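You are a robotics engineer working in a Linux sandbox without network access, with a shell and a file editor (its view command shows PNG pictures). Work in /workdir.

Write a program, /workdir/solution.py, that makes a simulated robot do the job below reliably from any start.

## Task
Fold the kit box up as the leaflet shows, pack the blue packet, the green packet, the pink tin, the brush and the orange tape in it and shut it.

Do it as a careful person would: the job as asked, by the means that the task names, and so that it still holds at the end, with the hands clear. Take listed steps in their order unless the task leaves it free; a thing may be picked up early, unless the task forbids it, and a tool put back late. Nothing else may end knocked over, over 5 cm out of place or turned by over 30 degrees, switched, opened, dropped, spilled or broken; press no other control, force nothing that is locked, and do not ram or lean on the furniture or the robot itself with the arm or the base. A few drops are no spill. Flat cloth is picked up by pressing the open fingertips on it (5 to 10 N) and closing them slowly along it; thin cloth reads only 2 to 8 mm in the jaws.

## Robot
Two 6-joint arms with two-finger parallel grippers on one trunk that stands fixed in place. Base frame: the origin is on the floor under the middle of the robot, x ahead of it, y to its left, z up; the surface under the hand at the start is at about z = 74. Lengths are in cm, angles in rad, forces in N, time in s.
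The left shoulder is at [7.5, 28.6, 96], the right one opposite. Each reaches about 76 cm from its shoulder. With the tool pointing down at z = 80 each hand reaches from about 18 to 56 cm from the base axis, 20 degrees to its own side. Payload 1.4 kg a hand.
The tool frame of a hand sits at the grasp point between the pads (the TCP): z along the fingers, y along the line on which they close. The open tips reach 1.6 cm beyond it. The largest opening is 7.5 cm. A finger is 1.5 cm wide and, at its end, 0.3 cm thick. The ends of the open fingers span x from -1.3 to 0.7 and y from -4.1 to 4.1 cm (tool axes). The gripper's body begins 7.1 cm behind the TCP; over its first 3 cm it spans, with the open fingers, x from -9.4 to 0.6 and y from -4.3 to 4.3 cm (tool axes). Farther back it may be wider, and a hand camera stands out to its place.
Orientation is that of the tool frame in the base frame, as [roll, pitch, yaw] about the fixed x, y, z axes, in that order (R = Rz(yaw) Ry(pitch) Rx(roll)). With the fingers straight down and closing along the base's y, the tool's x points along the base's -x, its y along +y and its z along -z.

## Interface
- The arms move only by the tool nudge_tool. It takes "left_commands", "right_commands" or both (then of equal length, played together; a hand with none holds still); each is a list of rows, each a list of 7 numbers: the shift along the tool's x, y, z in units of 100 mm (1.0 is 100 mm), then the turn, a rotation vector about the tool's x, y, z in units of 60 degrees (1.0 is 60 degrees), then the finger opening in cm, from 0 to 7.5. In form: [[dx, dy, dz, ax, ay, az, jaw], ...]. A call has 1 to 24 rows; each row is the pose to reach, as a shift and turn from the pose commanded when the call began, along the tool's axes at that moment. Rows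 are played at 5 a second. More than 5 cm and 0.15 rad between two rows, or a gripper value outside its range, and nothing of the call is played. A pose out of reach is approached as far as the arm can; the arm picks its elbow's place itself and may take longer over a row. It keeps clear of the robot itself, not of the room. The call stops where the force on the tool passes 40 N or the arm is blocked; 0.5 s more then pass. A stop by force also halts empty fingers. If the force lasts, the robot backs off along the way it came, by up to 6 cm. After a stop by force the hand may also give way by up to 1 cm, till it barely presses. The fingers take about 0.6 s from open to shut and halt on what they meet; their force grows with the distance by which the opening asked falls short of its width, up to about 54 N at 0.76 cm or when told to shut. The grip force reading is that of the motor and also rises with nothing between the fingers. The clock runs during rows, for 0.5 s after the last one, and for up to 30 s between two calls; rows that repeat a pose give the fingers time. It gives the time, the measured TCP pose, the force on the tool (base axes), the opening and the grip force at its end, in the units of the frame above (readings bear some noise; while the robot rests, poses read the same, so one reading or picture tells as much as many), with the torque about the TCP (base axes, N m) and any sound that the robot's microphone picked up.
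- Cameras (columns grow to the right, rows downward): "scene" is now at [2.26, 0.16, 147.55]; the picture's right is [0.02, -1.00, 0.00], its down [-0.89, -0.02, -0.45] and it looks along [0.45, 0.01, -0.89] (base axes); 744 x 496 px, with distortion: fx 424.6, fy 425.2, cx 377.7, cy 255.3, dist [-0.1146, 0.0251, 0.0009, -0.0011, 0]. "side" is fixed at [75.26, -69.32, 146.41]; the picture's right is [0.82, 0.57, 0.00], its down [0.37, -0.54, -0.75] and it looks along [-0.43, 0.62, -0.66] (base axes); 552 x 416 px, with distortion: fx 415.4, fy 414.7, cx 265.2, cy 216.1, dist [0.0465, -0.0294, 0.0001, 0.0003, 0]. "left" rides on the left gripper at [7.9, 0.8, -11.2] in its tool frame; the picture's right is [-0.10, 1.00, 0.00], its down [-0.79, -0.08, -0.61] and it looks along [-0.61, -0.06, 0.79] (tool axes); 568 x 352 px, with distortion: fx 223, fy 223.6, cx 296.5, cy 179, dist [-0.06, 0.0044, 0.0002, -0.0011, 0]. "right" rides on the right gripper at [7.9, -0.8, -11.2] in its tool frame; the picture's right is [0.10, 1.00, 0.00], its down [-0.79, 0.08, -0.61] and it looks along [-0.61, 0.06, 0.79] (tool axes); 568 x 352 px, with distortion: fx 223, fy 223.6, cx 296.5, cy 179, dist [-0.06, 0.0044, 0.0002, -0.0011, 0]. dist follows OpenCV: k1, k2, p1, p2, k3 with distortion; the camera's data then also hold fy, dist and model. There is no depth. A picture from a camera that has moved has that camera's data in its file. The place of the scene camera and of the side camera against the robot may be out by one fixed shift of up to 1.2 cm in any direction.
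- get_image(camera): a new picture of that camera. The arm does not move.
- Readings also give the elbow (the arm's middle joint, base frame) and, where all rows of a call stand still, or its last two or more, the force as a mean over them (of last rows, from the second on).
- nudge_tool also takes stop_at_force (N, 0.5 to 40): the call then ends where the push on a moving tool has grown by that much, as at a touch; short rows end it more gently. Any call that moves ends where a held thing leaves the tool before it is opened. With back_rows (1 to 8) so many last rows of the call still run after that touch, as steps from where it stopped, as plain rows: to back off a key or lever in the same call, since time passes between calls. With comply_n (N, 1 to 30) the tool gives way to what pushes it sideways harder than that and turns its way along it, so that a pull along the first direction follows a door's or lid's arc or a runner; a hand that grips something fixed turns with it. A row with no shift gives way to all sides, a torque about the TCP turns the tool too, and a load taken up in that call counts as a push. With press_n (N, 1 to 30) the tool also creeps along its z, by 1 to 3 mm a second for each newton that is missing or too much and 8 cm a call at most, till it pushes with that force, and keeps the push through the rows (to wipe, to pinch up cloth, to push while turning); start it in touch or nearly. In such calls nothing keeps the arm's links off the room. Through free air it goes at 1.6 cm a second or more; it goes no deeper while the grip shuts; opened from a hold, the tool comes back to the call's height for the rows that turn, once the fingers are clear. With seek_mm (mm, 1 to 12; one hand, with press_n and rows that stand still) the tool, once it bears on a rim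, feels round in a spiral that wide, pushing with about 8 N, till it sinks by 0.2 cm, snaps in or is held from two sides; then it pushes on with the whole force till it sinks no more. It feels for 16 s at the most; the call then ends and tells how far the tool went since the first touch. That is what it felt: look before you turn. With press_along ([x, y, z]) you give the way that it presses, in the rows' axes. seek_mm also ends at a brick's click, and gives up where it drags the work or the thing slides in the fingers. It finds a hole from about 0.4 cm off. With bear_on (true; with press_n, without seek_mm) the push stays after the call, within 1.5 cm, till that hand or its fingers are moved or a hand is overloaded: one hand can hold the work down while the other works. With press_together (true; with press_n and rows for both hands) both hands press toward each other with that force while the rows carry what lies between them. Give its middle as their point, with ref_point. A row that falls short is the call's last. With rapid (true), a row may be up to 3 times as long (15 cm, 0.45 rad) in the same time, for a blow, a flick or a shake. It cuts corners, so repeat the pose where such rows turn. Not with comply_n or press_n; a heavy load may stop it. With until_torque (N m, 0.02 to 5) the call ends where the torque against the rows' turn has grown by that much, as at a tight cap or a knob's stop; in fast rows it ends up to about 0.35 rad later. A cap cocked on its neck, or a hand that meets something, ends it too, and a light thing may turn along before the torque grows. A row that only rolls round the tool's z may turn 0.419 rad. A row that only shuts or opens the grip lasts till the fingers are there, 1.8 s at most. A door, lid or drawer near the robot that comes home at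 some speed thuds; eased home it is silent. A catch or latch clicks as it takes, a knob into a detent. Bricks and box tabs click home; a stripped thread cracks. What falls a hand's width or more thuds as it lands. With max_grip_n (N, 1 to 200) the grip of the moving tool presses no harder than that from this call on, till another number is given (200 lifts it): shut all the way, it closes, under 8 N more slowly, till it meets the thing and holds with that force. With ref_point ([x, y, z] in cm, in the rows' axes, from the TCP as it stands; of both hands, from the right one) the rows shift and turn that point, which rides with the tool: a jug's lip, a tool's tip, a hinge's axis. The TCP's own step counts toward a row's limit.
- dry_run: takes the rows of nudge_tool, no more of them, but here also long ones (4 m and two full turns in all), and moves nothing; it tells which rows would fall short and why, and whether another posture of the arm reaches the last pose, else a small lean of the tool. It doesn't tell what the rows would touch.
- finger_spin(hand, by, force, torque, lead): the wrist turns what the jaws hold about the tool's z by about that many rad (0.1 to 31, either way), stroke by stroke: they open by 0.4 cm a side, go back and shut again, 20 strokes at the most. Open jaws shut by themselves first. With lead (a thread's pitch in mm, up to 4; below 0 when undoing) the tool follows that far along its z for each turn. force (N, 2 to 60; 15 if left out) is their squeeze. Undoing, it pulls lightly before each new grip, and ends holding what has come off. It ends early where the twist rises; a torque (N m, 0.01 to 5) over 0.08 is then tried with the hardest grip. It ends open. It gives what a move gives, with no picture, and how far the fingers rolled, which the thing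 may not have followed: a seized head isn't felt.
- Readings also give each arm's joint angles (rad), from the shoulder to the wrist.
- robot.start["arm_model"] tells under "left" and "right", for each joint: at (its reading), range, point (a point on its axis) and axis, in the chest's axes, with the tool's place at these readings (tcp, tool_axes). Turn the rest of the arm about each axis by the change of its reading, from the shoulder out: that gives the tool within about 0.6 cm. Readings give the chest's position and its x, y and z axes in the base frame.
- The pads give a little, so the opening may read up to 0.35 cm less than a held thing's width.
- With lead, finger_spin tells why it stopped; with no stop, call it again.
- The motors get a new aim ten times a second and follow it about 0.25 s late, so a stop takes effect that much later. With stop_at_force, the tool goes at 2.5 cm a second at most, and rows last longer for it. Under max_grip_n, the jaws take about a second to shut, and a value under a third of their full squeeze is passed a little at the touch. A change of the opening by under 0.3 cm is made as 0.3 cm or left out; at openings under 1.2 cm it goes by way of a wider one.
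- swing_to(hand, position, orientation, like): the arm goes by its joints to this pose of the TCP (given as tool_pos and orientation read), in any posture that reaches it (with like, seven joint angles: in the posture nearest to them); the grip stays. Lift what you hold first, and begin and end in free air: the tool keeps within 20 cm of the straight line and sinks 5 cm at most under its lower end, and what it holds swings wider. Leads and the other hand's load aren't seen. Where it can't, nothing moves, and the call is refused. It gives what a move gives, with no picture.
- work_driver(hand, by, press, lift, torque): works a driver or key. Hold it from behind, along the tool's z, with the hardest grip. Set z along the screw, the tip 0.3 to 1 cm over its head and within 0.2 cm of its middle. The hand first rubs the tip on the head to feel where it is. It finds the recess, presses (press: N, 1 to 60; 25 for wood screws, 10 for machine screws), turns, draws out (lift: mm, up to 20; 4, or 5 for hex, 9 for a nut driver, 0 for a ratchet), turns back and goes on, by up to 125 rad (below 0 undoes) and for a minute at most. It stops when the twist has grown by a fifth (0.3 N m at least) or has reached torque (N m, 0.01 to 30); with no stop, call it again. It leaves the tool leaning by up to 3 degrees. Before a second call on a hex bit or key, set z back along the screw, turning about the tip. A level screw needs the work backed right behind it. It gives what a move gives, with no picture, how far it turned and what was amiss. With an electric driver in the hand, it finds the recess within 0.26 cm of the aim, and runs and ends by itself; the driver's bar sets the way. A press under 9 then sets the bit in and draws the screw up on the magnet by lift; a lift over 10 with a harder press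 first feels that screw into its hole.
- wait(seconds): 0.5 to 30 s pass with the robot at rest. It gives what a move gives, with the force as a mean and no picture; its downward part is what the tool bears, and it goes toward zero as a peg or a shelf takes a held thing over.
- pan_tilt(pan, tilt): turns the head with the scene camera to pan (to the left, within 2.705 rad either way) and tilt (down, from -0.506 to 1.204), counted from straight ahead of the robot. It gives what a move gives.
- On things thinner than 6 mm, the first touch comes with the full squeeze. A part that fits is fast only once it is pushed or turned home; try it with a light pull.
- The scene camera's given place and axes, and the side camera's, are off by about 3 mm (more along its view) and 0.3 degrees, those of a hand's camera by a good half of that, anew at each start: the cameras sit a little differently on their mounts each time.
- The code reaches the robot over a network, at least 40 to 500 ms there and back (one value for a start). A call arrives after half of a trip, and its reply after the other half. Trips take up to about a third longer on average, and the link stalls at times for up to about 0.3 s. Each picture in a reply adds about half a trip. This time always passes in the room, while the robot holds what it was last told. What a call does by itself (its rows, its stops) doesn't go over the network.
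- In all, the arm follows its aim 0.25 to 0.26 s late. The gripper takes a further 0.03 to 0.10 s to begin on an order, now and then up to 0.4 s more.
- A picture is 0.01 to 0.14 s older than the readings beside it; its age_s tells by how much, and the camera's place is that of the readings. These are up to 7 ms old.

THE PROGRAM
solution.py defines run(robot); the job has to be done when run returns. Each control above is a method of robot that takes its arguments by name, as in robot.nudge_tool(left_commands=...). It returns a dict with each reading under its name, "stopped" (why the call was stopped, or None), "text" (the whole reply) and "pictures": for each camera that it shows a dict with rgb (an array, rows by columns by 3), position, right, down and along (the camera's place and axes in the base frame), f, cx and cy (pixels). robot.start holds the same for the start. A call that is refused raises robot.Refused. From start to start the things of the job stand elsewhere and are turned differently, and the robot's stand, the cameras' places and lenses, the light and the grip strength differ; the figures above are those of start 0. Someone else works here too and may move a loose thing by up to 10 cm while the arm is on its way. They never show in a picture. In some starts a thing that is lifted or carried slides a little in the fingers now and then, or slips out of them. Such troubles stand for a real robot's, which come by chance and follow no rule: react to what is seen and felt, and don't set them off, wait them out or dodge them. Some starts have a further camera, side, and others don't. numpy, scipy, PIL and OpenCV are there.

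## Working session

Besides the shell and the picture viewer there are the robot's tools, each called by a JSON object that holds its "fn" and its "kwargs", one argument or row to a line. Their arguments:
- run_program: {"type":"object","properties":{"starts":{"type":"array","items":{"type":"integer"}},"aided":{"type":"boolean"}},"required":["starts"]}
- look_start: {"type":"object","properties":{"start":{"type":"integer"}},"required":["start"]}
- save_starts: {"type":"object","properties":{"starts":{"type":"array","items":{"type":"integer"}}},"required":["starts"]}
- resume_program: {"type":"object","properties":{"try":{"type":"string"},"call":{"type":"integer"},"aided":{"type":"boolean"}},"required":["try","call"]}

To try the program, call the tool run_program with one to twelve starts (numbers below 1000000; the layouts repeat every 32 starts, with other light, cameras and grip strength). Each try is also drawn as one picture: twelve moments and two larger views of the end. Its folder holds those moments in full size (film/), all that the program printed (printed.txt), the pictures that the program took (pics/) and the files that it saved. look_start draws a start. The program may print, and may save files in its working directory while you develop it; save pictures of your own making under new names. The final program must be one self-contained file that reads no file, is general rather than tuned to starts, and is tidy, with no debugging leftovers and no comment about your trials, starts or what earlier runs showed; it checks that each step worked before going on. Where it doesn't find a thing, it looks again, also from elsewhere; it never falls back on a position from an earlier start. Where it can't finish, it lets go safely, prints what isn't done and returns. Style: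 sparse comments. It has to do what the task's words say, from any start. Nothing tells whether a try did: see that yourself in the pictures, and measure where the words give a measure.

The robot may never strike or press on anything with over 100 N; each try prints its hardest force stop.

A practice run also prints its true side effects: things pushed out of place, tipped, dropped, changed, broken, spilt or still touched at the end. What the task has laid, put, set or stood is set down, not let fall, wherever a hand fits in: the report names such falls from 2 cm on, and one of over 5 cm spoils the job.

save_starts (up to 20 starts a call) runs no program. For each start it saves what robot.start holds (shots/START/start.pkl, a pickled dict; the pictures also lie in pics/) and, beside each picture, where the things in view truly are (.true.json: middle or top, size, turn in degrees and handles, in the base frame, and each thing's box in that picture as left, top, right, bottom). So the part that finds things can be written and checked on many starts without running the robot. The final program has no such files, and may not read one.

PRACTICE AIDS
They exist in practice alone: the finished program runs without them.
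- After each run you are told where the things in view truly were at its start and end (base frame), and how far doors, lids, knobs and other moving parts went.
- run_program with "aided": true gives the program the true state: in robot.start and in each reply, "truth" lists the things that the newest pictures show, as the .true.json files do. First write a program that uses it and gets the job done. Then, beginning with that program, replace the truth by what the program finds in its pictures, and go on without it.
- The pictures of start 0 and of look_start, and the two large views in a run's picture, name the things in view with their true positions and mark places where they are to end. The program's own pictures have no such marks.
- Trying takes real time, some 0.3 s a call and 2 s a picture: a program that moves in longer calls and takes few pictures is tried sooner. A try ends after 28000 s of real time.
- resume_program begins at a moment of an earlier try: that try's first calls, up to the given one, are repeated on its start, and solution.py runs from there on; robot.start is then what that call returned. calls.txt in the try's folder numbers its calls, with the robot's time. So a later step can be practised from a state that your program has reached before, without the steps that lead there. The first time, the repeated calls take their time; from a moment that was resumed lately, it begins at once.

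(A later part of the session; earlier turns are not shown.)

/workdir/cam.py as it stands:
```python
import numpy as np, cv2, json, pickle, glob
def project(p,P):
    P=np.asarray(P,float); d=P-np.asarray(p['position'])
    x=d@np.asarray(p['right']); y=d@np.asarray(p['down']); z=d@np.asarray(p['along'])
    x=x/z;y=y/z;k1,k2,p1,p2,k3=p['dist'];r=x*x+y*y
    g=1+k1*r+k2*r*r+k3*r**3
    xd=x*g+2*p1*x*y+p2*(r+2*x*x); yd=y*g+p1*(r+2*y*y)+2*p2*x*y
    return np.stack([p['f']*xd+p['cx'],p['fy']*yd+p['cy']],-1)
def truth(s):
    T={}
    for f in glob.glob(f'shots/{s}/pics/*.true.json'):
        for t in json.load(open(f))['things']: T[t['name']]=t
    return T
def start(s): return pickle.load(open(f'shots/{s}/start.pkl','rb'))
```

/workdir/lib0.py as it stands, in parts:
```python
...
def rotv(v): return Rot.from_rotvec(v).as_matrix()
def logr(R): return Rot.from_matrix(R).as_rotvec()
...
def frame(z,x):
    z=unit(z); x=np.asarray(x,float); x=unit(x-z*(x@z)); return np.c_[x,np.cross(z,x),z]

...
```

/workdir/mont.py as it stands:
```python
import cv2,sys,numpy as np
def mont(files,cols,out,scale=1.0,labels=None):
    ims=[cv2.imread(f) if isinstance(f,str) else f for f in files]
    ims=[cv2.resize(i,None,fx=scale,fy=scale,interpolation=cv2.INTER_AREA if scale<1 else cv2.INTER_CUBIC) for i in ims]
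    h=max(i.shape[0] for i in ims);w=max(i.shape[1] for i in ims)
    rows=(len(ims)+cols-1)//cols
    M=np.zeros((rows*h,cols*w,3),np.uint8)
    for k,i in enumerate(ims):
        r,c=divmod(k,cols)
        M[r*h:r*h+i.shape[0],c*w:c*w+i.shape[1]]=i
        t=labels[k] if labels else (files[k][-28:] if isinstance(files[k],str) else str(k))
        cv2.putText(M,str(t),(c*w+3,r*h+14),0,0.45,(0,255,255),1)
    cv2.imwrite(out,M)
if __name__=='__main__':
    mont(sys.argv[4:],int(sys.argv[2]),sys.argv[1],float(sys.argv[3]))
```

{"fn": "run_program", "kwargs": {
  "starts": [4],
  "aided": true
}}

```text
start 4: the program ran to its end; ended at 19 s after 13 calls; force stops 0; side effects: none; picture: runs/003_start4/film.png
truly, at the start (base frame, cm): kit box middle [47.6, -4.0, 74.1], turned 2.0 degrees; blue packet middle [66.5, -30.0, 74.9], turned -73.0 degrees; kit box inside top [47.6, -3.8, 74.3], turned 2.0 degrees; green packet middle [56.8, -35.4, 74.9], turned 11.0 degrees; pink tin middle [48.4, -46.1, 74.8], turned 81.0 degrees; brush middle [48.3, 37.9, 74.9], turned 5.0 degrees; orange tape middle [63.0, 34.1, 74.9], turned -2.0 degrees; kit box lid flap middle [46.7, 29.7, 74.1], turned to 0.0 degrees (shut 90.0, open 0.0); kit box left lid wing middle [35.3, 18.9, 74.1], turned to 0.0 degrees (shut 90.0, open 0.0); kit box lid middle [47.0, 18.9, 74.1], turned to 0.0 degrees (shut 90.0, open 0.0); kit box left front ear middle [35.3, -16.1, 74.1], turned to -0.0 degrees (shut 90.0, open 0.0); kit box inner wall middle [48.1, -21.5, 74.1], turned to -0.0 degrees (shut 90.0, open 0.0); kit box right lid wing middle [58.7, 19.6, 74.1], turned to 0.0 degrees (shut 90.0, open 0.0); kit box wall top middle [48.0, -18.6, 74.1], turned to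 -0.0 degrees (shut 90.0, open 0.0)
truly, at the end (base frame, cm): kit box middle [47.6, -4.0, 74.1], turned 2.0 degrees; blue packet middle [66.5, -30.0, 74.9], turned -73.0 degrees; kit box inside top [47.6, -3.8, 74.3], turned 2.0 degrees; green packet middle [56.8, -35.4, 74.9], turned 11.0 degrees; pink tin middle [48.4, -46.1, 74.8], turned 81.0 degrees; brush middle [48.3, 37.9, 74.9], turned 5.0 degrees; orange tape middle [63.0, 34.1, 74.9], turned -2.0 degrees; kit box left back ear middle [34.6, 7.3, 74.1], turned to 0.0 degrees (shut 90.0, open 0.0); kit box left lid wing middle [35.3, 18.9, 74.1], turned to 0.0 degrees (shut 90.0, open 0.0); kit box back wall middle [47.3, 7.7, 74.1], turned to -0.0 degrees (shut 90.0, open 0.0); kit box lid middle [47.0, 18.9, 74.1], turned to 0.0 degrees (shut 90.0, open 0.0); kit box left side middle [34.9, -4.3, 74.1], turned to 0.0 degrees (shut 90.0, open 0.0); kit box lid flap middle [46.7, 29.7, 74.1], turned to 0.0 degrees (shut 90.0, open 0.0); kit box right lid wing middle [58.7, 19.6, 74.1], turned to 0.0 degrees (shut 90.0, open 0.0); kit box right back ear middle [60.0, 8.0, 74.1], turned to 0.0 degrees (shut 90.0, open 0.0); kit box left front ear middle [35.3, -16.1, 74.1], turned to -0.0 degrees (shut 90.0, open 0.0)
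truly, parts that move: kit box lid flap turns from 90 (shut) to 0 (open) degrees: 0 at the start, 0 to 0 on the way, 0 at the end; kit box left lid wing turns from 90 (shut) to 0 (open) degrees: 0 at the start, 0 to 0 on the way, 0 at the end; kit box lid turns from 90 (shut) to 0 (open) degrees: 0 at the start, 0 to 0 on the way, 0 at the end; kit box left front ear turns from 90 (shut) to 0 (open) degrees: -0 at the start, -0 to -0 on the way, -0 at the end; kit box inner wall turns from 90 (shut) to 0 (open) degrees: -0 at the start, -0 to -0 on the way, -0 at the end; kit box right lid wing turns from 90 (shut) to 0 (open) degrees: 0 at the start, 0 to 0 on the way, 0 at the end; kit box wall top turns from 90 (shut) to 0 (open) degrees: -0 at the start, -0 to -0 on the way, -0 at the end; kit box left back ear turns from 90 (shut) to 0 (open) degrees: 0 at the start, 0 to 0 on the way, 0 at the end
}, {'name': 'kit box inner wall', 'centre': [48.1, -21.5, 74.1], 'handles': [[48.1, -23.2, 74.1]], 'moves': 'turns', 'axis': [-1.0, -0.03, 0.0], 'pivot': [48.0, -18.9, 74.1], 'now': -0.0, 'shut_open': [90.0, 0.0]}, {'name': 'kit box right lid wing', 'centre': [58.7, 19.6, 74.1], 'handles': [[60.2, 20.8, 74.1]], 'moves': 'turns', 'axis': [0.03, -1.0, 0.0], 'pivot': [56.7, 19.2, 74.1], 'now': 0.0, 'shut_open': [90.0, 0.0]}, {'name': 'kit box wall top', 'centre': [48.0, -18.6, 74.1], 'moves': 'turns', 'axis': [-1.0, -0.03, 0.0], 'pivot': [48.0, -18.3, 74.1], 'now': -0.0, 'shut_open': [90.0, 0.0]}], 'pictures': {}}
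left err [ 0.06  0.09 -0.02] [ 0.27  0.76 -0.94] None [1.7, 0.4, 2.2] 3.6 1.31 []
clock: 3.6
left_tool_pos: [35.06, 12.09, 99.98]
left_orientation: [-2.53, 0.714, 3.063]
left_contact_force: [1.7, 0.4, 2.2]
left_wrist_torque: [0.02, 0.04, -0.04]
left_grip_width: 7.5
left_finger_force: 0.0
left_joint angles: [0.318, -0.265, 0.0, 2.204, 0.386, 1.127, 0.201]
left_elbow: [1.29, 31.5, 121.51]
right_tool_pos: [24.26, -48.59, 98.32]
right_orientation: [-3.136, -0.003, 3.133]
right_contact_force: [0.9, 1.2, 0.6]
right_wrist_torque: [-0.02, 0.01, -0.03]
right_grip_width: 7.5
right_finger_force: 0.1
right_joint angles: [-0.684, 0.08, 0.0, 1.731, 1.332, 1.578, -0.675]
right_elbow: [9.19, -32.59, 122.29]
left joints allow a turn about the tool's z of: [2.269, -1.92]
chest position: [-0.0, -0.0, 95.99]
chest axes: [[1.0, 0.0, 0.0], [0.0, 1.0, 0.0], [0.0, 0.0, 1.0]]
head pan, tilt: [0.031, 0.956]
dict_keys(['stopped', 'text', 'clock', 'left_tool_pos', 'left_orientation', 'left_contact_force', 'left_wrist_torque', 'left_grip_width', 'left_finger_force', 'left_joint angles', 'left_elbow', 'right_tool_pos', 'right_orientation', 'right_contact_force', 'right_wrist_torque', 'right_grip_width', 'right_finger_force', 'right_joint angles', 'right_elbow', "left joints allow a turn about the tool's z of", 'chest position', 'chest axes', 'head pan, tilt', 'truth', 'pictures'])
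right err [-0.16 -0.03  0.13] [-0.49 -0.13  0.1 ] None [0.0, -0.4, -0.1] 7.7 1.52 []
0.8426082134246826 taken dict_keys(['stopped', 'text', 'taken', 'truth', 'pictures'])
right err [ 0.09 -0.22 -0.71] [-0.78  0.58 -0.98] None [-1.7, -1.1, -1.2] 10.9 1.17 []
right err [ 0.04 -0.19 -0.56] [-0.57  0.61 -0.71] None [-2.4, -2.1, -0.9] 12.7 0.57 []
right err [0.15 0.02 0.89] [ 0.89 -0.02  0.54] None [0.3, 0.1, 1.2] 16.7 1.71 []
right err [0.21 0.04 0.5 ] [ 0.57 -0.17  0.07] None [1.2, -0.1, 0.7] 18.4 0.6 []
```

```bash
cd /workdir; ls -R runs/003_start4 | head -50; cat runs/003_start4/calls.txt | cut -c1-200; head -c 900 runs/003_start4/printed.txt; python3 mont.py v/a.png 2 1.25 runs/003_start4/pics/*.png
```

```text
runs/003_start4:
calls.txt
film
film.png
pics
printed.txt
solution.py

runs/003_start4/film:
00_0s.png
01_8s.png
02_8s.png
03_8s.png
04_11s.png
05_11s.png
06_13s.png
07_13s.png
08_17s.png
09_19s.png
10_19s.png
11_19s.png

runs/003_start4/pics:
000_left.json
000_left.png
000_right.json
000_right.png
000_scene.json
000_scene.png
000_side.json
000_side.png
005_scene.json
005_scene.png
007_scene.json
007_scene.png
009_scene.json
009_scene.png
011_scene.json
011_scene.png
013_scene.json
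013_scene.png
014_right.json
014_right.png
1 0.1 s dry_run
2 3.6 s nudge_tool
3 7.7 s nudge_tool
4 7.9 s get_image
5 10.9 s nudge_tool
6 11.1 s get_image
7 12.7 s nudge_tool
8 12.9 s get_image
9 16.7 s nudge_tool
10 16.9 s get_image
11 18.4 s nudge_tool
12 18.6 s get_image
13 18.9 s get_image
{'stopped': None, 'text': 'right hand would fall short: row 2 (row 2: joint 2 at its end (1 is at the shoulder); short by 26.2 cm and 0.0 rad; no clear posture reaches the last pose from here)', 'right hand would fall short': 'row 2 (row 2: joint 2 at its end (1 is at the shoulder); short by 26.2 cm and 0.0 rad; no clear posture reaches the last pose from here)', 'truth': [{'name': 'kit box', 'centre': [47.6, -4.0, 74.1], 'size': [20.3, 18.3, 0.3], 'yaw': 2.0, 'tilt': 0, 'foot_top_z': [74.0, 74.3]}, {'name': 'blue packet', 'centre': [66.5, -30.0, 74.9], 'size': [8.0, 4.5, 1.8], 'yaw': -73.0, 'tilt': 0, 'foot_top_z': [74.0, 75.8]}, {'name': 'kit box inside', 'top': [47.6, -3.8, 74.3], 'size': [17.6, 14.6], 'yaw': 2.0}, {'name': 'green packet', 'centre': [56.8, -35.4, 74.9], 'size': [6.5, 4.0, 1.8], 'yaw': 11.0, 'tilt': 0, 'foot_top_z': [74.0, 75.8]}, {'name': 'pink tin', 'centre': [48.4, 
```

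View /workdir/v/a.png

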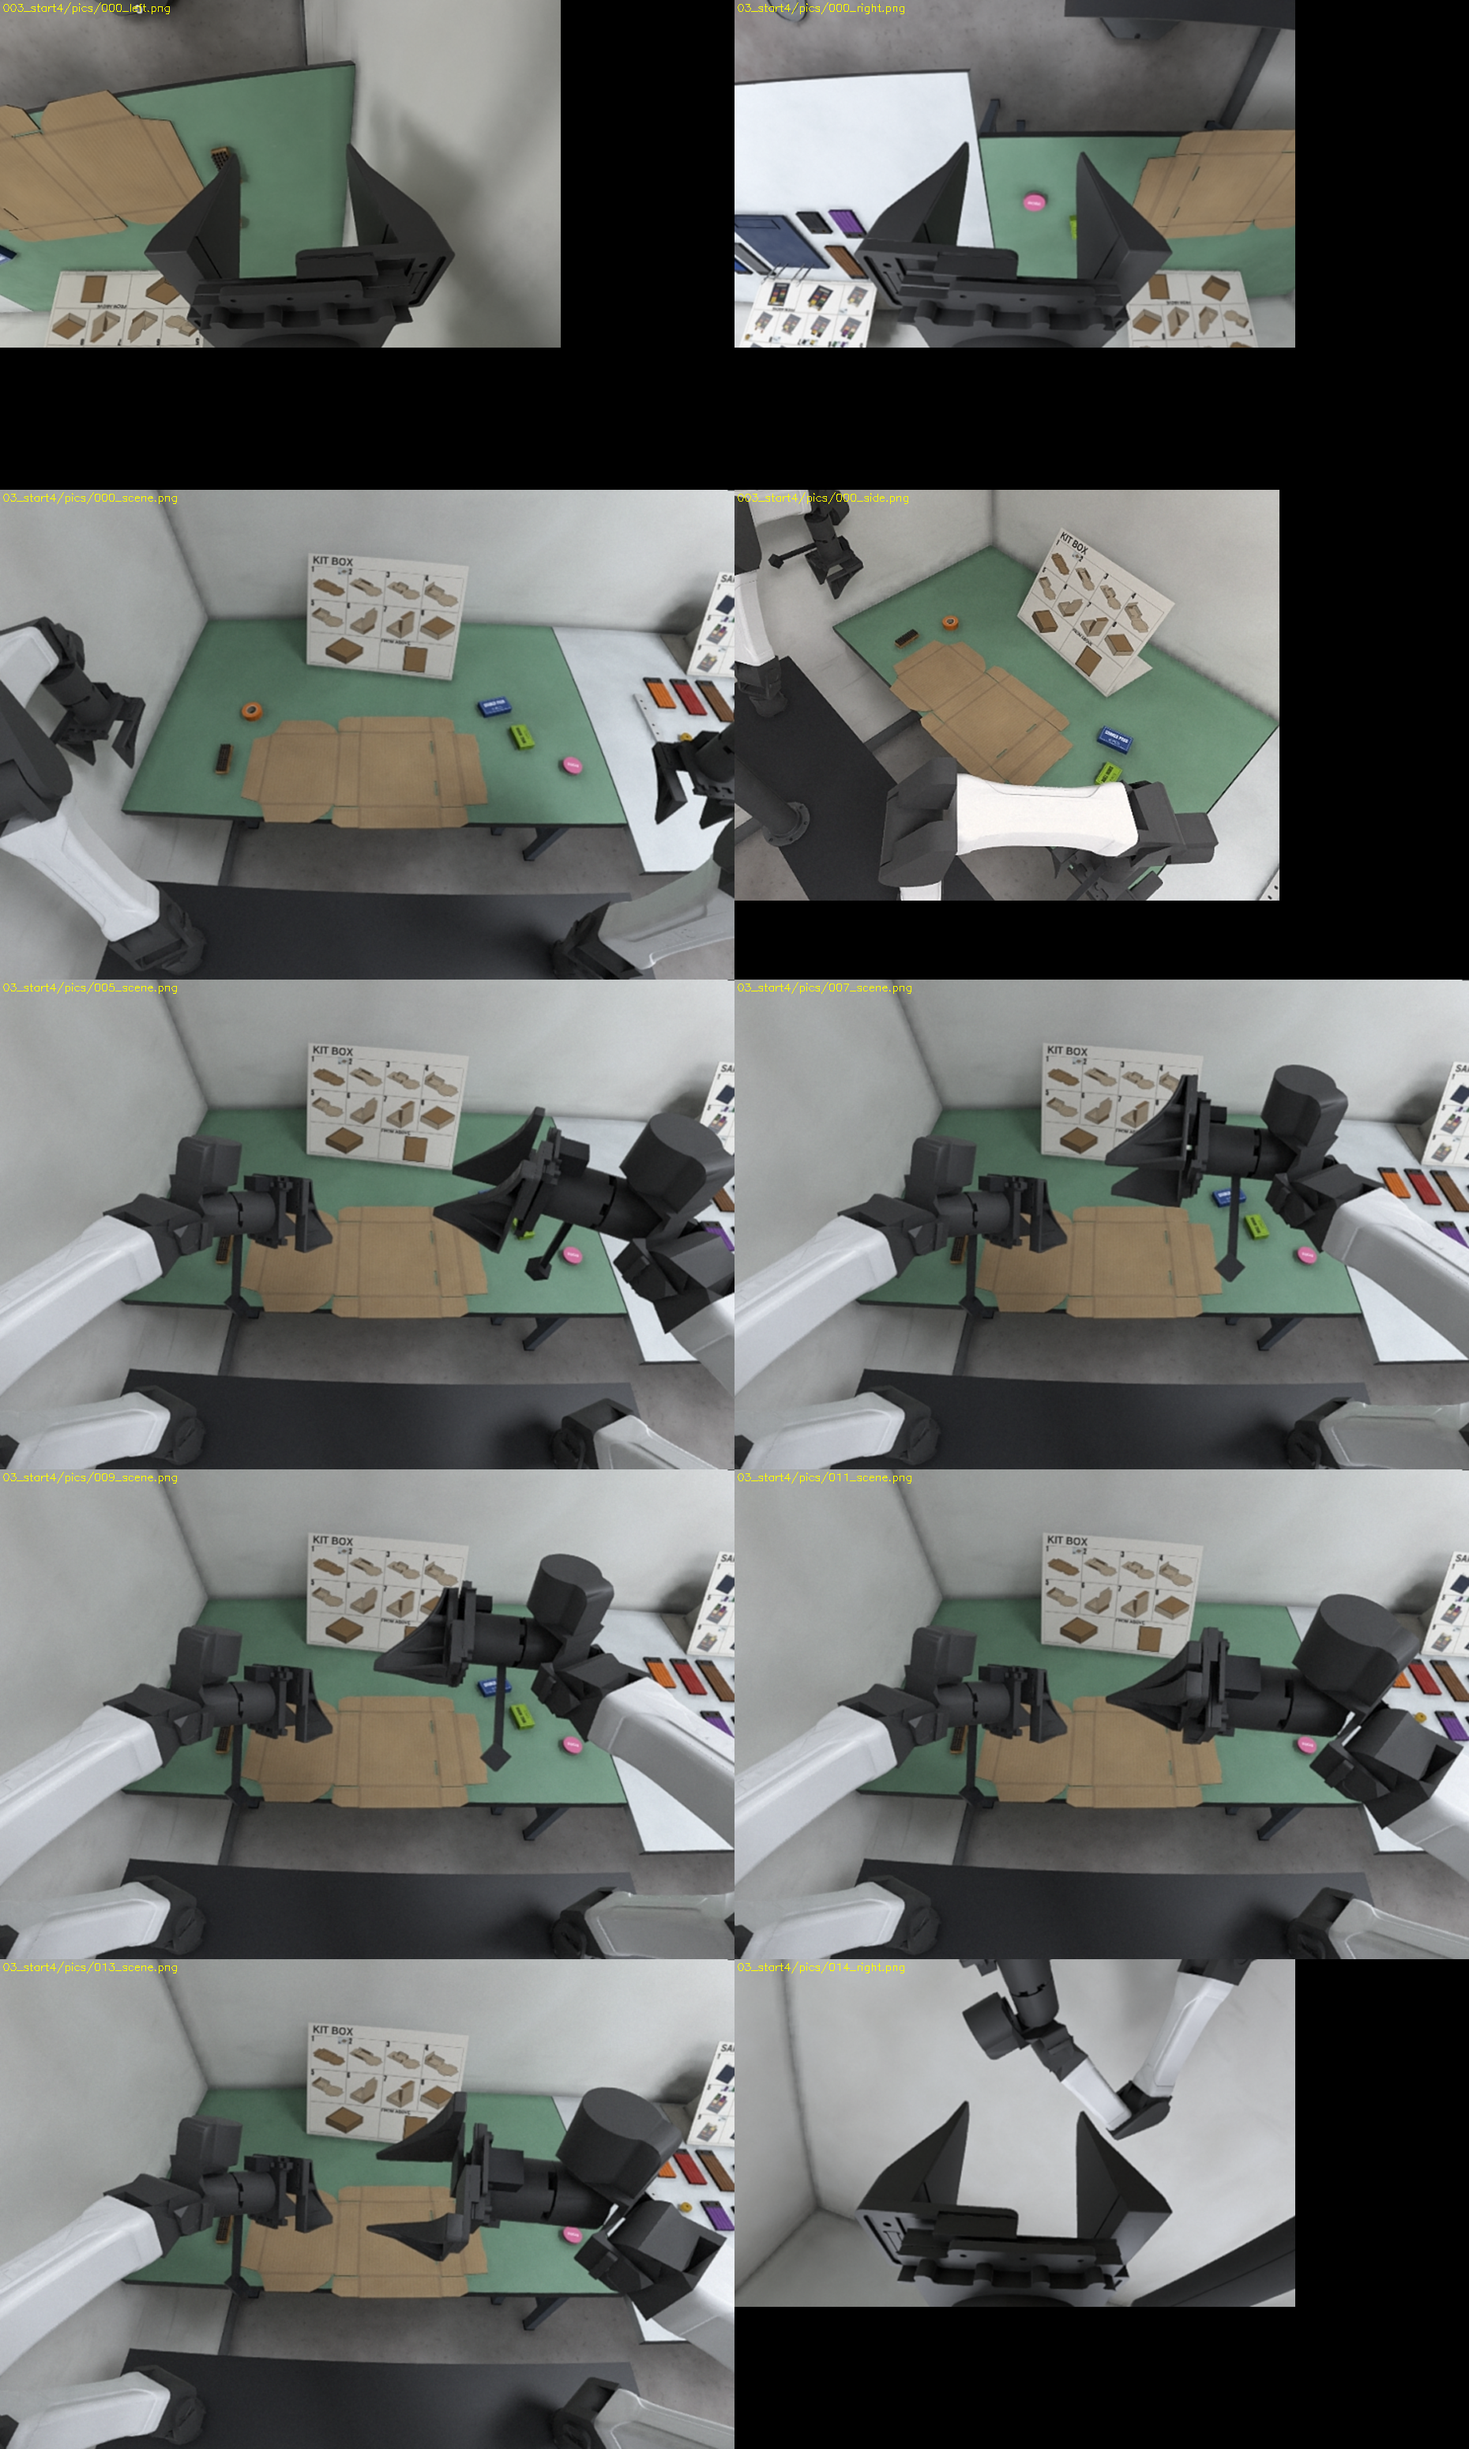

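```bash
cd /workdir; python3 - <<'E'
from cam import *
exec(open('lib0.py').read())
def load(f):
    p=json.load(open(f+'.json')); p['bgr']=cv2.imread(f+'.png'); return p
outs=[]
for f,pos,R,plane in [('009',[30.04,-.19,119.44],rotv(np.radians([-.57,.61,-.71]))@frame([.1,1,0],[-1,0,-.5]),'xz'),('011',[25.15,0.02,120.89],rotv(np.radians([.89,0,.54]))@frame([.1,1,0],[.5,0,-1]),'yz'),('013',[25.2,0.04,120.5],rotv(np.radians([.57,-.17,.07]))@frame([.1,1,0],[.5,0,-1]),'yz')]:
    p=load(f'runs/003_start4/pics/{f}_scene')
    s=40
    zz,aa=np.meshgrid(np.arange(4,-18,-1/s),np.arange(-11,10,1/s) if plane=='xz' else np.arange(-8,8,1/s))
    L=np.stack([aa,0*aa,zz],-1) if plane=='xz' else np.stack([np.clip(zz*.4-.8,-4,0),aa,zz],-1)
    m=project(p,L@R.T+pos).astype(np.float32)
    im=cv2.remap(p['bgr'],m[...,0],m[...,1],cv2.INTER_CUBIC)
    im=(255*(im/255.)**.5).astype(np.uint8)
    for z in range(4,-18,-2):
        cv2.line(im,((4-z)*s,0),((4-z)*s,2000),(0,0,255),1); cv2.putText(im,str(z),((4-z)*s+2,12),0,.45,(0,0,255))
    a0=aa[0,0]
    for a in range(-10,10,2):
        y=int((a-a0)*s); cv2.line(im,(0,y),(2000,y),(255,0,0),1); cv2.putText(im,str(a),(2,y-2),0,.45,(255,0,0))
    outs.append(im)
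from mont import mont
cv2.imwrite('v/a.png',np.hstack([np.vstack([outs[0],np.zeros((440,880,3),np.uint8)]),np.vstack(outs[1:])]))
E
```

```text
(no output)
```

View /workdir/v/a.png

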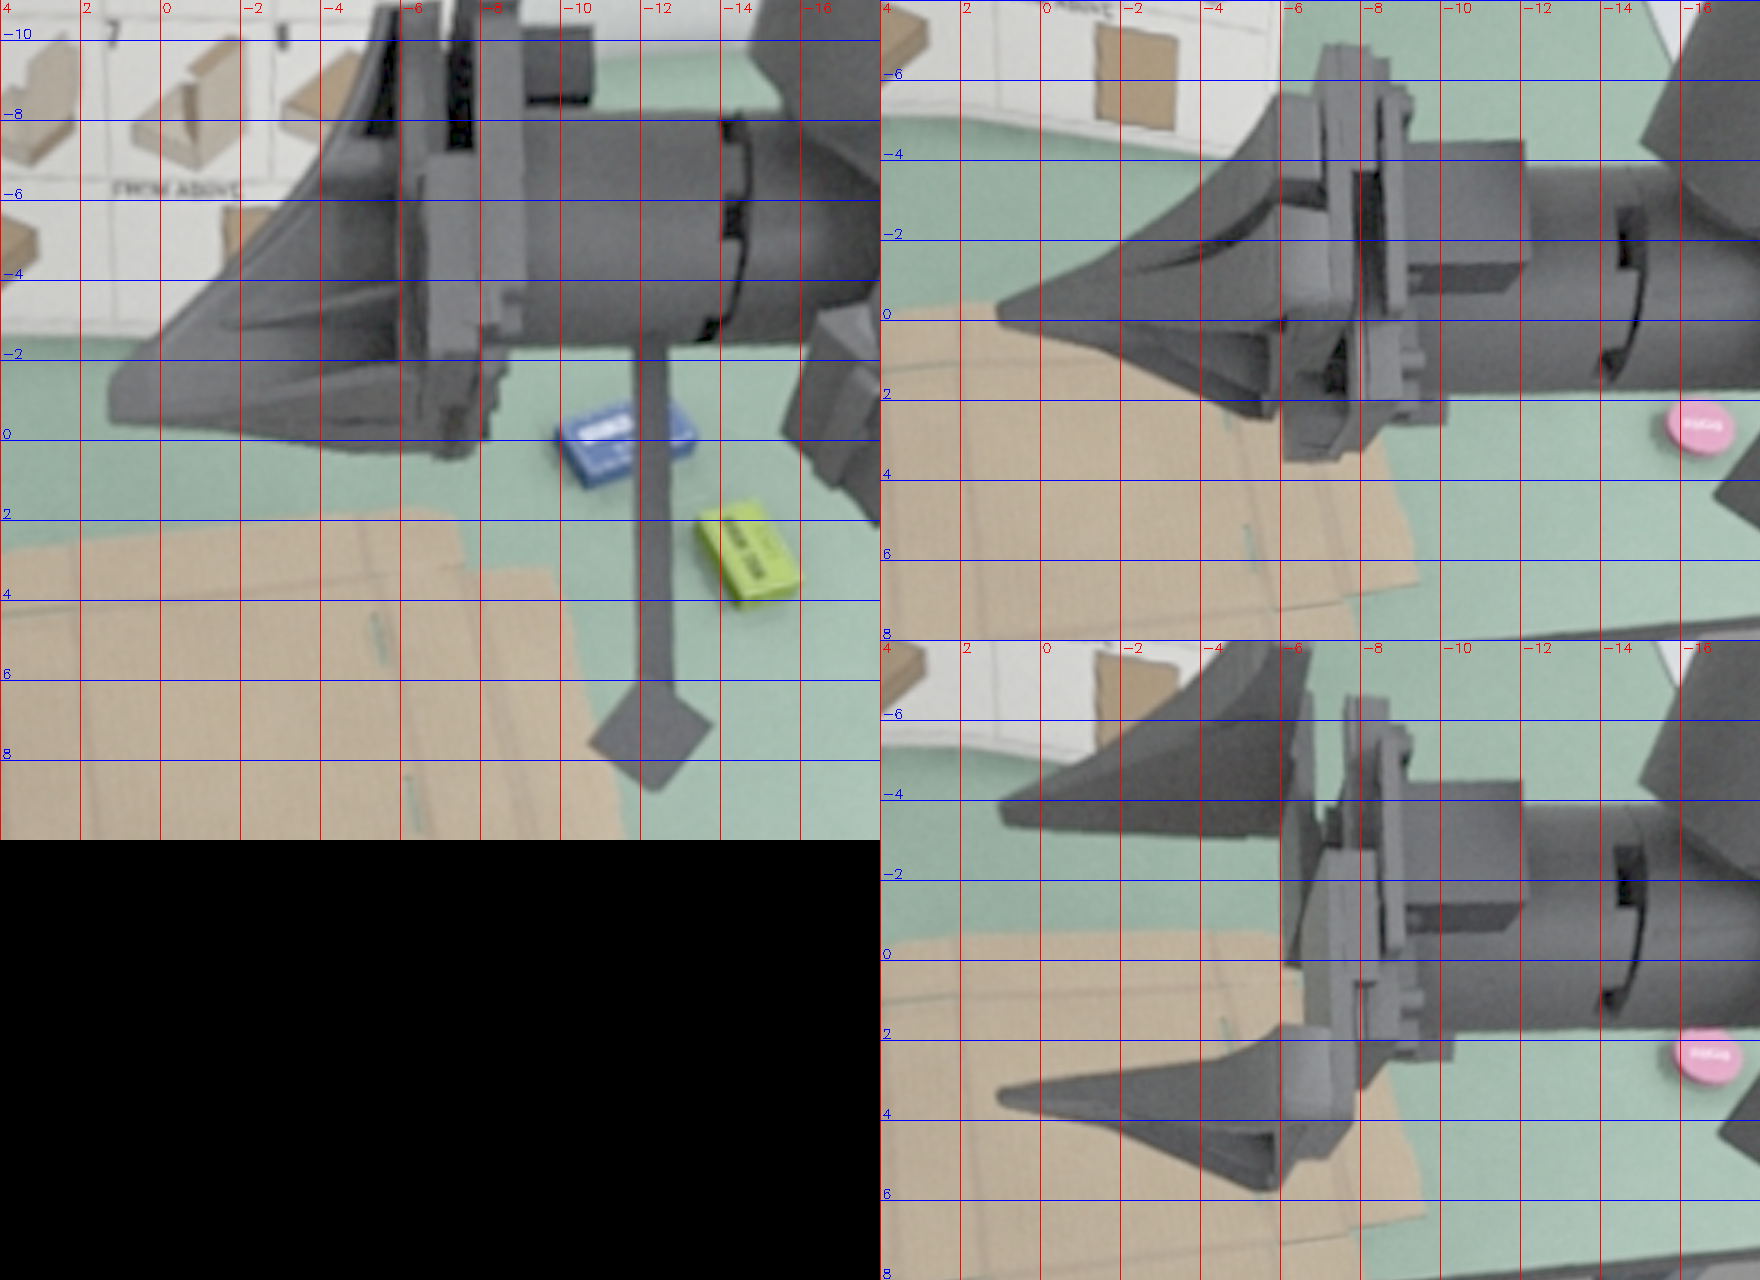

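```bash
cd /workdir; cat > lib1.py <<'E'
def pose(r,h): return np.array(r[h+'_tool_pos']),Rot.from_euler('xyz',r[h+'_orientation']).as_matrix()
TIP=np.array([0,0,1.6])
class X:
    def __init__(s,robot):
        s.robot=robot; s.r=robot.start
        s.cmd={h:pose(s.r,h) for h in ('left','right')}
        s.jaw={h:s.r[h+'_grip_width'] for h in s.cmd}
        s.T={}; s.f=open('log.txt','w'); s.upd(s.r)
    def log(s,*a): print(*a)
    def upd(s,r):
        for t in r.get('truth',[]): s.T[t['name']]=t
    def pic(s,*cams):
        for c in cams:
            r=s.robot.get_image(camera=c); s.upd(r)
        return r['pictures'][c]
    def ang(s,r=None):
        return {t['name'][8:]:t['now'] for t in (r or s.r).get('truth',[]) if abs(t.get('now',0))>.5}
    def path(s,h,wps,v=3,jaw=None,tag='',ref=TIP,hold=1,**kw):
        p0,R0=s.cmd[h]; p0=p0+R0@ref; P=[]
        if jaw is not None: s.jaw[h]=jaw
        for p,R in wps:
            p=np.array(p,float); R=R0 if R is None else R
            w=logr(R0.T@R); n=int(max(np.linalg.norm(p-p0)/v,np.linalg.norm(w)/.12))+1
            for k in range(1,n+1):
                Rk=R0@rotv(w*k/n); P.append((p0+(p-p0)*k/n-Rk@ref,Rk))
            p0,R0=p,R
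        P+=P[-1:]*hold
        for i in range(0,len(P),24):
            pc,Rc=s.cmd[h]
            rows=[list(Rc.T@(p-pc)/10)+list(logr(Rc.T@R)/(np.pi/3))+[s.jaw[h]] for p,R in P[i:i+24]]
            r=s.r=s.robot.nudge_tool(**{h+'_commands':rows},**kw); s.upd(r)
            s.cmd[h]=P[i:i+24][-1]
            if r['stopped']: s.log('STOP',r['stopped']); s.cmd[h]=pose(r,h); break
        pm,Rm=pose(r,h)
        extra=[l for l in r['text'].split('\n') if not l.startswith(('left_','right_','clock','chest','head','left joints','right joints'))]
        s.log(tag,h[0],'tip',np.round(pm+Rm@ref,2),'e',np.round(pm+Rm@ref-p0,2),np.round(np.degrees(logr(Rm@R0.T)),1),'F',r[h+'_contact_force'],s.ang(),*extra)
        return r
    def go(s,h,p,R=None,**kw): return s.path(h,[(p,R)],**kw)
    def tip(s,h,ref=TIP):
        p,R=pose(s.r,h); return p+R@ref
def boxframe(T):
    b=T['kit box']; R=rotv([0,0,np.radians(b['yaw'])]); c=np.array([*b['centre'][:2],74.])
    return (lambda u,v,z: c+R@np.array([u,v,z],float)),R
E
cat > e2.py <<'E'
def run(robot):
    x=X(robot); B,Rb=boxframe(x.T)
    RL=frame([.2,-.6,-.8],[-1,0,0])
    x.go('left',B(2,4,12),RL,jaw=0)
    for z in (3,1,0,-1,-2,-3): x.go('left',B(2,4,z),v=.7,tag=f'z{z}')
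    RR=frame([.45,.3,-.85],[-1,0,0])
    x.go('right',B(-18,-3,12),RR,jaw=0)
    for z in (3,1,0,-.7): x.go('right',B(-18,-3,z),v=.7,tag=f'z{z}')
    x.pic('right','scene','side')
    for u in (-16,-15,-14,-13): x.go('right',B(u,-3,-.7),v=.5,tag=f'u{u}')
    x.pic('right','scene','side')
    for u,z in ((-13,.5),(-13,1.5),(-12.5,2.5),(-11.5,3.3),(-10,3.3),(-8,3.3)):
        x.go('right',B(u,-3,z),v=.5,tag=f'{u},{z}')
        x.pic('side')
    x.go('right',B(-16,-3,6))
    x.pic('right','scene','side')
    print(x.ang(robot.wait(seconds=10)))
E
cat lib0.py lib1.py e2.py > solution.py
```

```text
(no output)
```

{"fn": "run_program", "kwargs": {
  "starts": [12],
  "aided": true
}}

```text
start 12: the program ran to its end; ended at 52 s after 39 calls; force stops 0; side effects: wj kit is still touched; picture: runs/004_start12/film.png
truly, at the start (base frame, cm): kit box middle [40.5, -7.0, 74.1], turned 1.0 degrees; blue packet middle [65.3, -30.3, 74.9], turned -83.0 degrees; kit box inside top [40.5, -6.9, 74.3], turned 1.0 degrees; green packet middle [30.5, -34.2, 74.9], turned -124.0 degrees; pink tin middle [51.6, -34.0, 74.8], turned 94.0 degrees; brush middle [43.1, 39.7, 74.9], turned -75.0 degrees; orange tape middle [44.0, 49.0, 74.9], turned 101.0 degrees; kit box lid flap middle [39.8, 26.7, 74.1], turned to 0.0 degrees (shut 90.0, open 0.0); clamp bar middle [55.0, -74.0, 74.5], turned 0.0 degrees; kit box left lid wing middle [28.3, 16.0, 74.1], turned to 0.0 degrees (shut 90.0, open 0.0); kit box inner wall middle [40.8, -24.5, 74.1], turned to -0.0 degrees (shut 90.0, open 0.0); kit box lid middle [40.0, 15.9, 74.1], turned to 0.0 degrees (shut 90.0, open 0.0); kit box wall top middle [40.7, -21.6, 74.1], turned to -0.0 degrees (shut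 90.0, open 0.0); kit box left front ear middle [28.0, -19.0, 74.1], turned to -0.0 degrees (shut 90.0, open 0.0); kit box front wall middle [40.7, -18.7, 74.1], turned to -0.0 degrees (shut 90.0, open 0.0); kit box right lid wing middle [51.7, 16.5, 74.1], turned to 0.0 degrees (shut 90.0, open 0.0)
truly, at the end (base frame, cm): kit box middle [41.1, -8.3, 74.1], turned 1.0 degrees; blue packet middle [65.3, -30.3, 74.9], turned -83.0 degrees; kit box inside top [41.1, -8.2, 74.3], turned 1.0 degrees; green packet middle [30.5, -34.2, 74.9], turned -124.0 degrees; pink tin middle [51.6, -34.0, 74.8], turned 94.0 degrees; brush middle [43.1, 39.7, 74.9], turned -75.0 degrees; orange tape middle [44.0, 49.0, 74.9], turned 101.0 degrees; kit box back wall middle [40.9, 3.4, 74.1], turned to 0.0 degrees (shut 90.0, open 0.0); kit box right side middle [53.8, -8.1, 74.2], turned to 0.1 degrees (shut 90.0, open 0.0); kit box right back ear middle [53.6, 3.5, 74.2], turned to 0.0 degrees (shut 90.0, open 0.0); kit box left side middle [28.3, -8.5, 74.2], turned to 0.0 degrees (shut 90.0, open 0.0); kit box left back ear middle [28.2, 3.1, 74.2], turned to 0.0 degrees (shut 90.0, open 0.0); kit box front wall middle [41.2, -20.1, 74.1], turned to -0.0 degrees (shut 90.0, open 0.0); kit box lid middle [40.7, 14.6, 74.2], turned to -0.0 degrees (shut 90.0, open 0.0); kit box wall top middle [41.3, -23.0, 74.2], turned to -0.0 degrees (shut 90.0, open 0.0); kit box right front ear middle [53.9, -19.9, 74.2], turned to -0.0 degrees (shut 90.0, open 0.0)
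truly, parts that move: kit box lid flap turns from 90 (shut) to 0 (open) degrees: 0 at the start, 0 to 0 on the way, 0 at the end; kit box left lid wing turns from 90 (shut) to 0 (open) degrees: 0 at the start, 0 to 0 on the way, 0 at the end; kit box inner wall turns from 90 (shut) to 0 (open) degrees: -0 at the start, -0 to -0 on the way, -0 at the end; kit box lid turns from 90 (shut) to 0 (open) degrees: 0 at the start, 0 to 0 on the way, -0 at the end; kit box wall top turns from 90 (shut) to 0 (open) degrees: -0 at the start, -0 to -0 on the way, -0 at the end; kit box left front ear turns from 90 (shut) to 0 (open) degrees: -0 at the start, -0 to -0 on the way, -0 at the end; kit box front wall turns from 90 (shut) to 0 (open) degrees: -0 at the start, -0 to -0 on the way, -0 at the end; kit box right lid wing turns from 90 (shut) to 0 (open) degrees: 0 at the start, 0 to 0 on the way, 0 at the end
F [-0.7, 0.7, 2.3] {}
z-2 l tip [43.31 -3.72 74.35] e [ 0.88 -0.76  2.35] [-2.3 -2.1 -0.4] F [-1.6, 2.4, 6.6] {}
z-3 l tip [43.66 -4.19 74.25] e [ 1.23 -1.22  3.25] [-3.9 -2.6 -0.6] F [-2.5, 3.0, 9.0] {}
 r tip [ 25.47 -26.33  89.04] e [  2.92 -16.02   3.04] [-7.4  9.9  2. ] F [1.9, -0.2, 1.4] {} right hand out of reach, approached as far as the arm can: row 11 (row 11: the arm would meet the robot's body; short by 1.9 cm and 0.017 rad)
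z3 r tip [ 25.56 -26.25  89.03] e [  3.01 -15.94  12.03] [-7.3  9.8  1.4] F [1.7, -0.3, -0.1] {} right hand out of reach, approached as far as the arm can: row 1 (row 1: the arm would meet the robot's body; short by 0.8 cm and 0.0 rad)
z1 r tip [ 25.56 -26.25  89.02] e [  3.01 -15.94  14.02] [-7.3  9.8  1.4] F [1.6, -0.6, 1.4] {} right hand out of reach, approached as far as the arm can: row 1 (row 1: the arm would meet the robot's body; short by 0.7 cm and 0.0 rad)
z0 r tip [ 25.55 -26.25  89.01] e [  3.   -15.94  15.01] [-7.3  9.8  1.4] F [1.2, -0.1, 0.2] {} right hand out of reach, approached as far as the arm can: row 1 (row 1: the arm would meet the robot's body; short by 0.4 cm and 0.0 rad)
z-0.7 r tip [ 25.54 -26.25  89.01] e [  2.98 -15.94  15.71] [-7.3  9.9  1.3] F [2.1, -0.9, 1.0] {} right hand out of reach, approached as far as the arm can: row 1 (row 1: the arm would meet the robot's body; short by 0.4 cm and 0.0 rad)
u-16 r tip [ 26.76 -26.14  88.09] e [  2.21 -15.86  14.79] [-7.1 10.4  1.4] F [-1.9, -0.1, -0.3] {}
u-15 r tip [ 27.77 -26.13  87.98] e [  2.22 -15.87  14.68] [-7.1 10.4  1.4] F [-2.0, -0.4, -0.4] {}
u-14 r tip [ 28.71 -26.07  87.94] e [  2.15 -15.82  14.64] [-7.1 10.3  1.5] F [-2.8, -1.1, -0.6] {}
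u-13 r tip [ 29.74 -26.08  87.74] e [  2.18 -15.85  14.44] [-7.1 10.3  1.5] F [-2.7, -0.5, 0.9] {}
-13,0.5 r tip [ 30.35 -25.88  88.72] e [  2.8  -15.66  14.22] [-7.   9.6  1.6] F [-0.6, -0.1, -1.9] {}
-13,1.5 r tip [ 30.59 -25.69  89.65] e [  3.04 -15.46  14.15] [-6.9  9.7  1.6] F [-2.3, -0.7, -1.7] {}
-12.5,2.5 r tip [ 31.32 -25.51  90.9 ] e [  3.27 -15.29  14.4 ] [-6.8  8.9  1.5] F [-2.4, -0.9, -0.2] {}
-11.5,3.3 r tip [ 32.43 -25.46  91.46] e [  3.38 -15.26  14.16] [-6.8  8.9  1.6] F [-1.9, 0.1, -1.2] {}
-10,3.3 r tip [ 33.47 -25.35  91.22] e [  2.91 -15.17  13.92] [-6.8  9.9  1.6] F [-2.2, -0.2, -1.0] {}
-8,3.3 r tip [ 35.28 -25.3   90.91] e [  2.73 -15.16  13.61] [-6.8 10.1  1.7] F [-3.6, 0.2, -0.7] {}
 r tip [ 29.44 -25.22  95.28] e [  4.89 -14.94  15.28] [-6.7  8.2  1.5] F [0.9, -0.1, 1.1] {}
{}
```

```bash
cd /workdir; cat runs/004_start12/printed.txt | head -5; python3 - <<'E'
from cam import *
from mont import mont
outs=[]
for s in (4,):
  d=start(s)
  for z in (84,87,90):
    for c in ('scene','side'):
        p=d['pictures'][c]
        yy,xx=np.meshgrid(np.arange(50,-50,-.125),np.arange(30,-10,-.125))
        m=project(p,np.stack([xx,yy,0*xx+z],-1)).astype(np.float32)
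        im=cv2.remap(p['rgb'][...,::-1],m[...,0],m[...,1],cv2.INTER_CUBIC)
        im=(255*(im/255.)**.6).astype(np.uint8)
        for x in range(0,30,5): cv2.line(im,(0,(30-x)*8),(800,(30-x)*8),(0,0,255),1);cv2.putText(im,str(x),(30,(30-x)*8),0,.4,(0,0,255))
        for y in range(-40,50,10): cv2.line(im,((50-y)*8,0),((50-y)*8,800),(255,0,0),1)
        outs.append(im)
mont(outs,2,'v/a.png')
outs=[]
for s in range(32):
    d=start(s);p=d['pictures']['scene']
    yy,xx=np.meshgrid(np.arange(70,-60,-1/3),np.arange(90,10,-1/3))
    m=project(p,np.stack([xx,yy,0*xx+74],-1)).astype(np.float32)
    im=cv2.remap(p['rgb'][...,::-1],m[...,0],m[...,1],cv2.INTER_CUBIC)
    for x in range(20,90,10): cv2.line(im,(0,(90-x)*3),(800,(90-x)*3),(0,0,255) if x==50 else (200,200,200),1)
    cv2.line(im,(210,0),(210,300),(0,0,255),1)
    outs.append(im)
mont(outs,5,'v/b.png')
E
```

```text
 l tip [42.05 -2.29 86.13] e [-0.38  0.68  0.13] [ 1.1 -0.1  0. ] F [-2.9, 1.1, -0.5] {}
z3 l tip [43.07 -3.05 78.  ] e [ 0.64 -0.08  1.  ] [ 0.1 -1.3  0.2] F [0.6, -0.1, 0.6] {}
z1 l tip [43.02 -3.   76.08] e [ 0.59 -0.03  1.08] [ 0.1 -1.3  0.2] F [-0.8, -1.0, 1.4] {}
z0 l tip [42.95 -2.93 74.81] e [0.52 0.03 0.81] [ 0.3 -1.   0.3] F [0.4, 0.0, 0.9] {}
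z-1 l tip [43.08 -3.21 74.43] e [ 0.65 -0.25  1.43] [-0.5 -1.5  0. ] F [-0.7, 0.7, 2.3] {}
```

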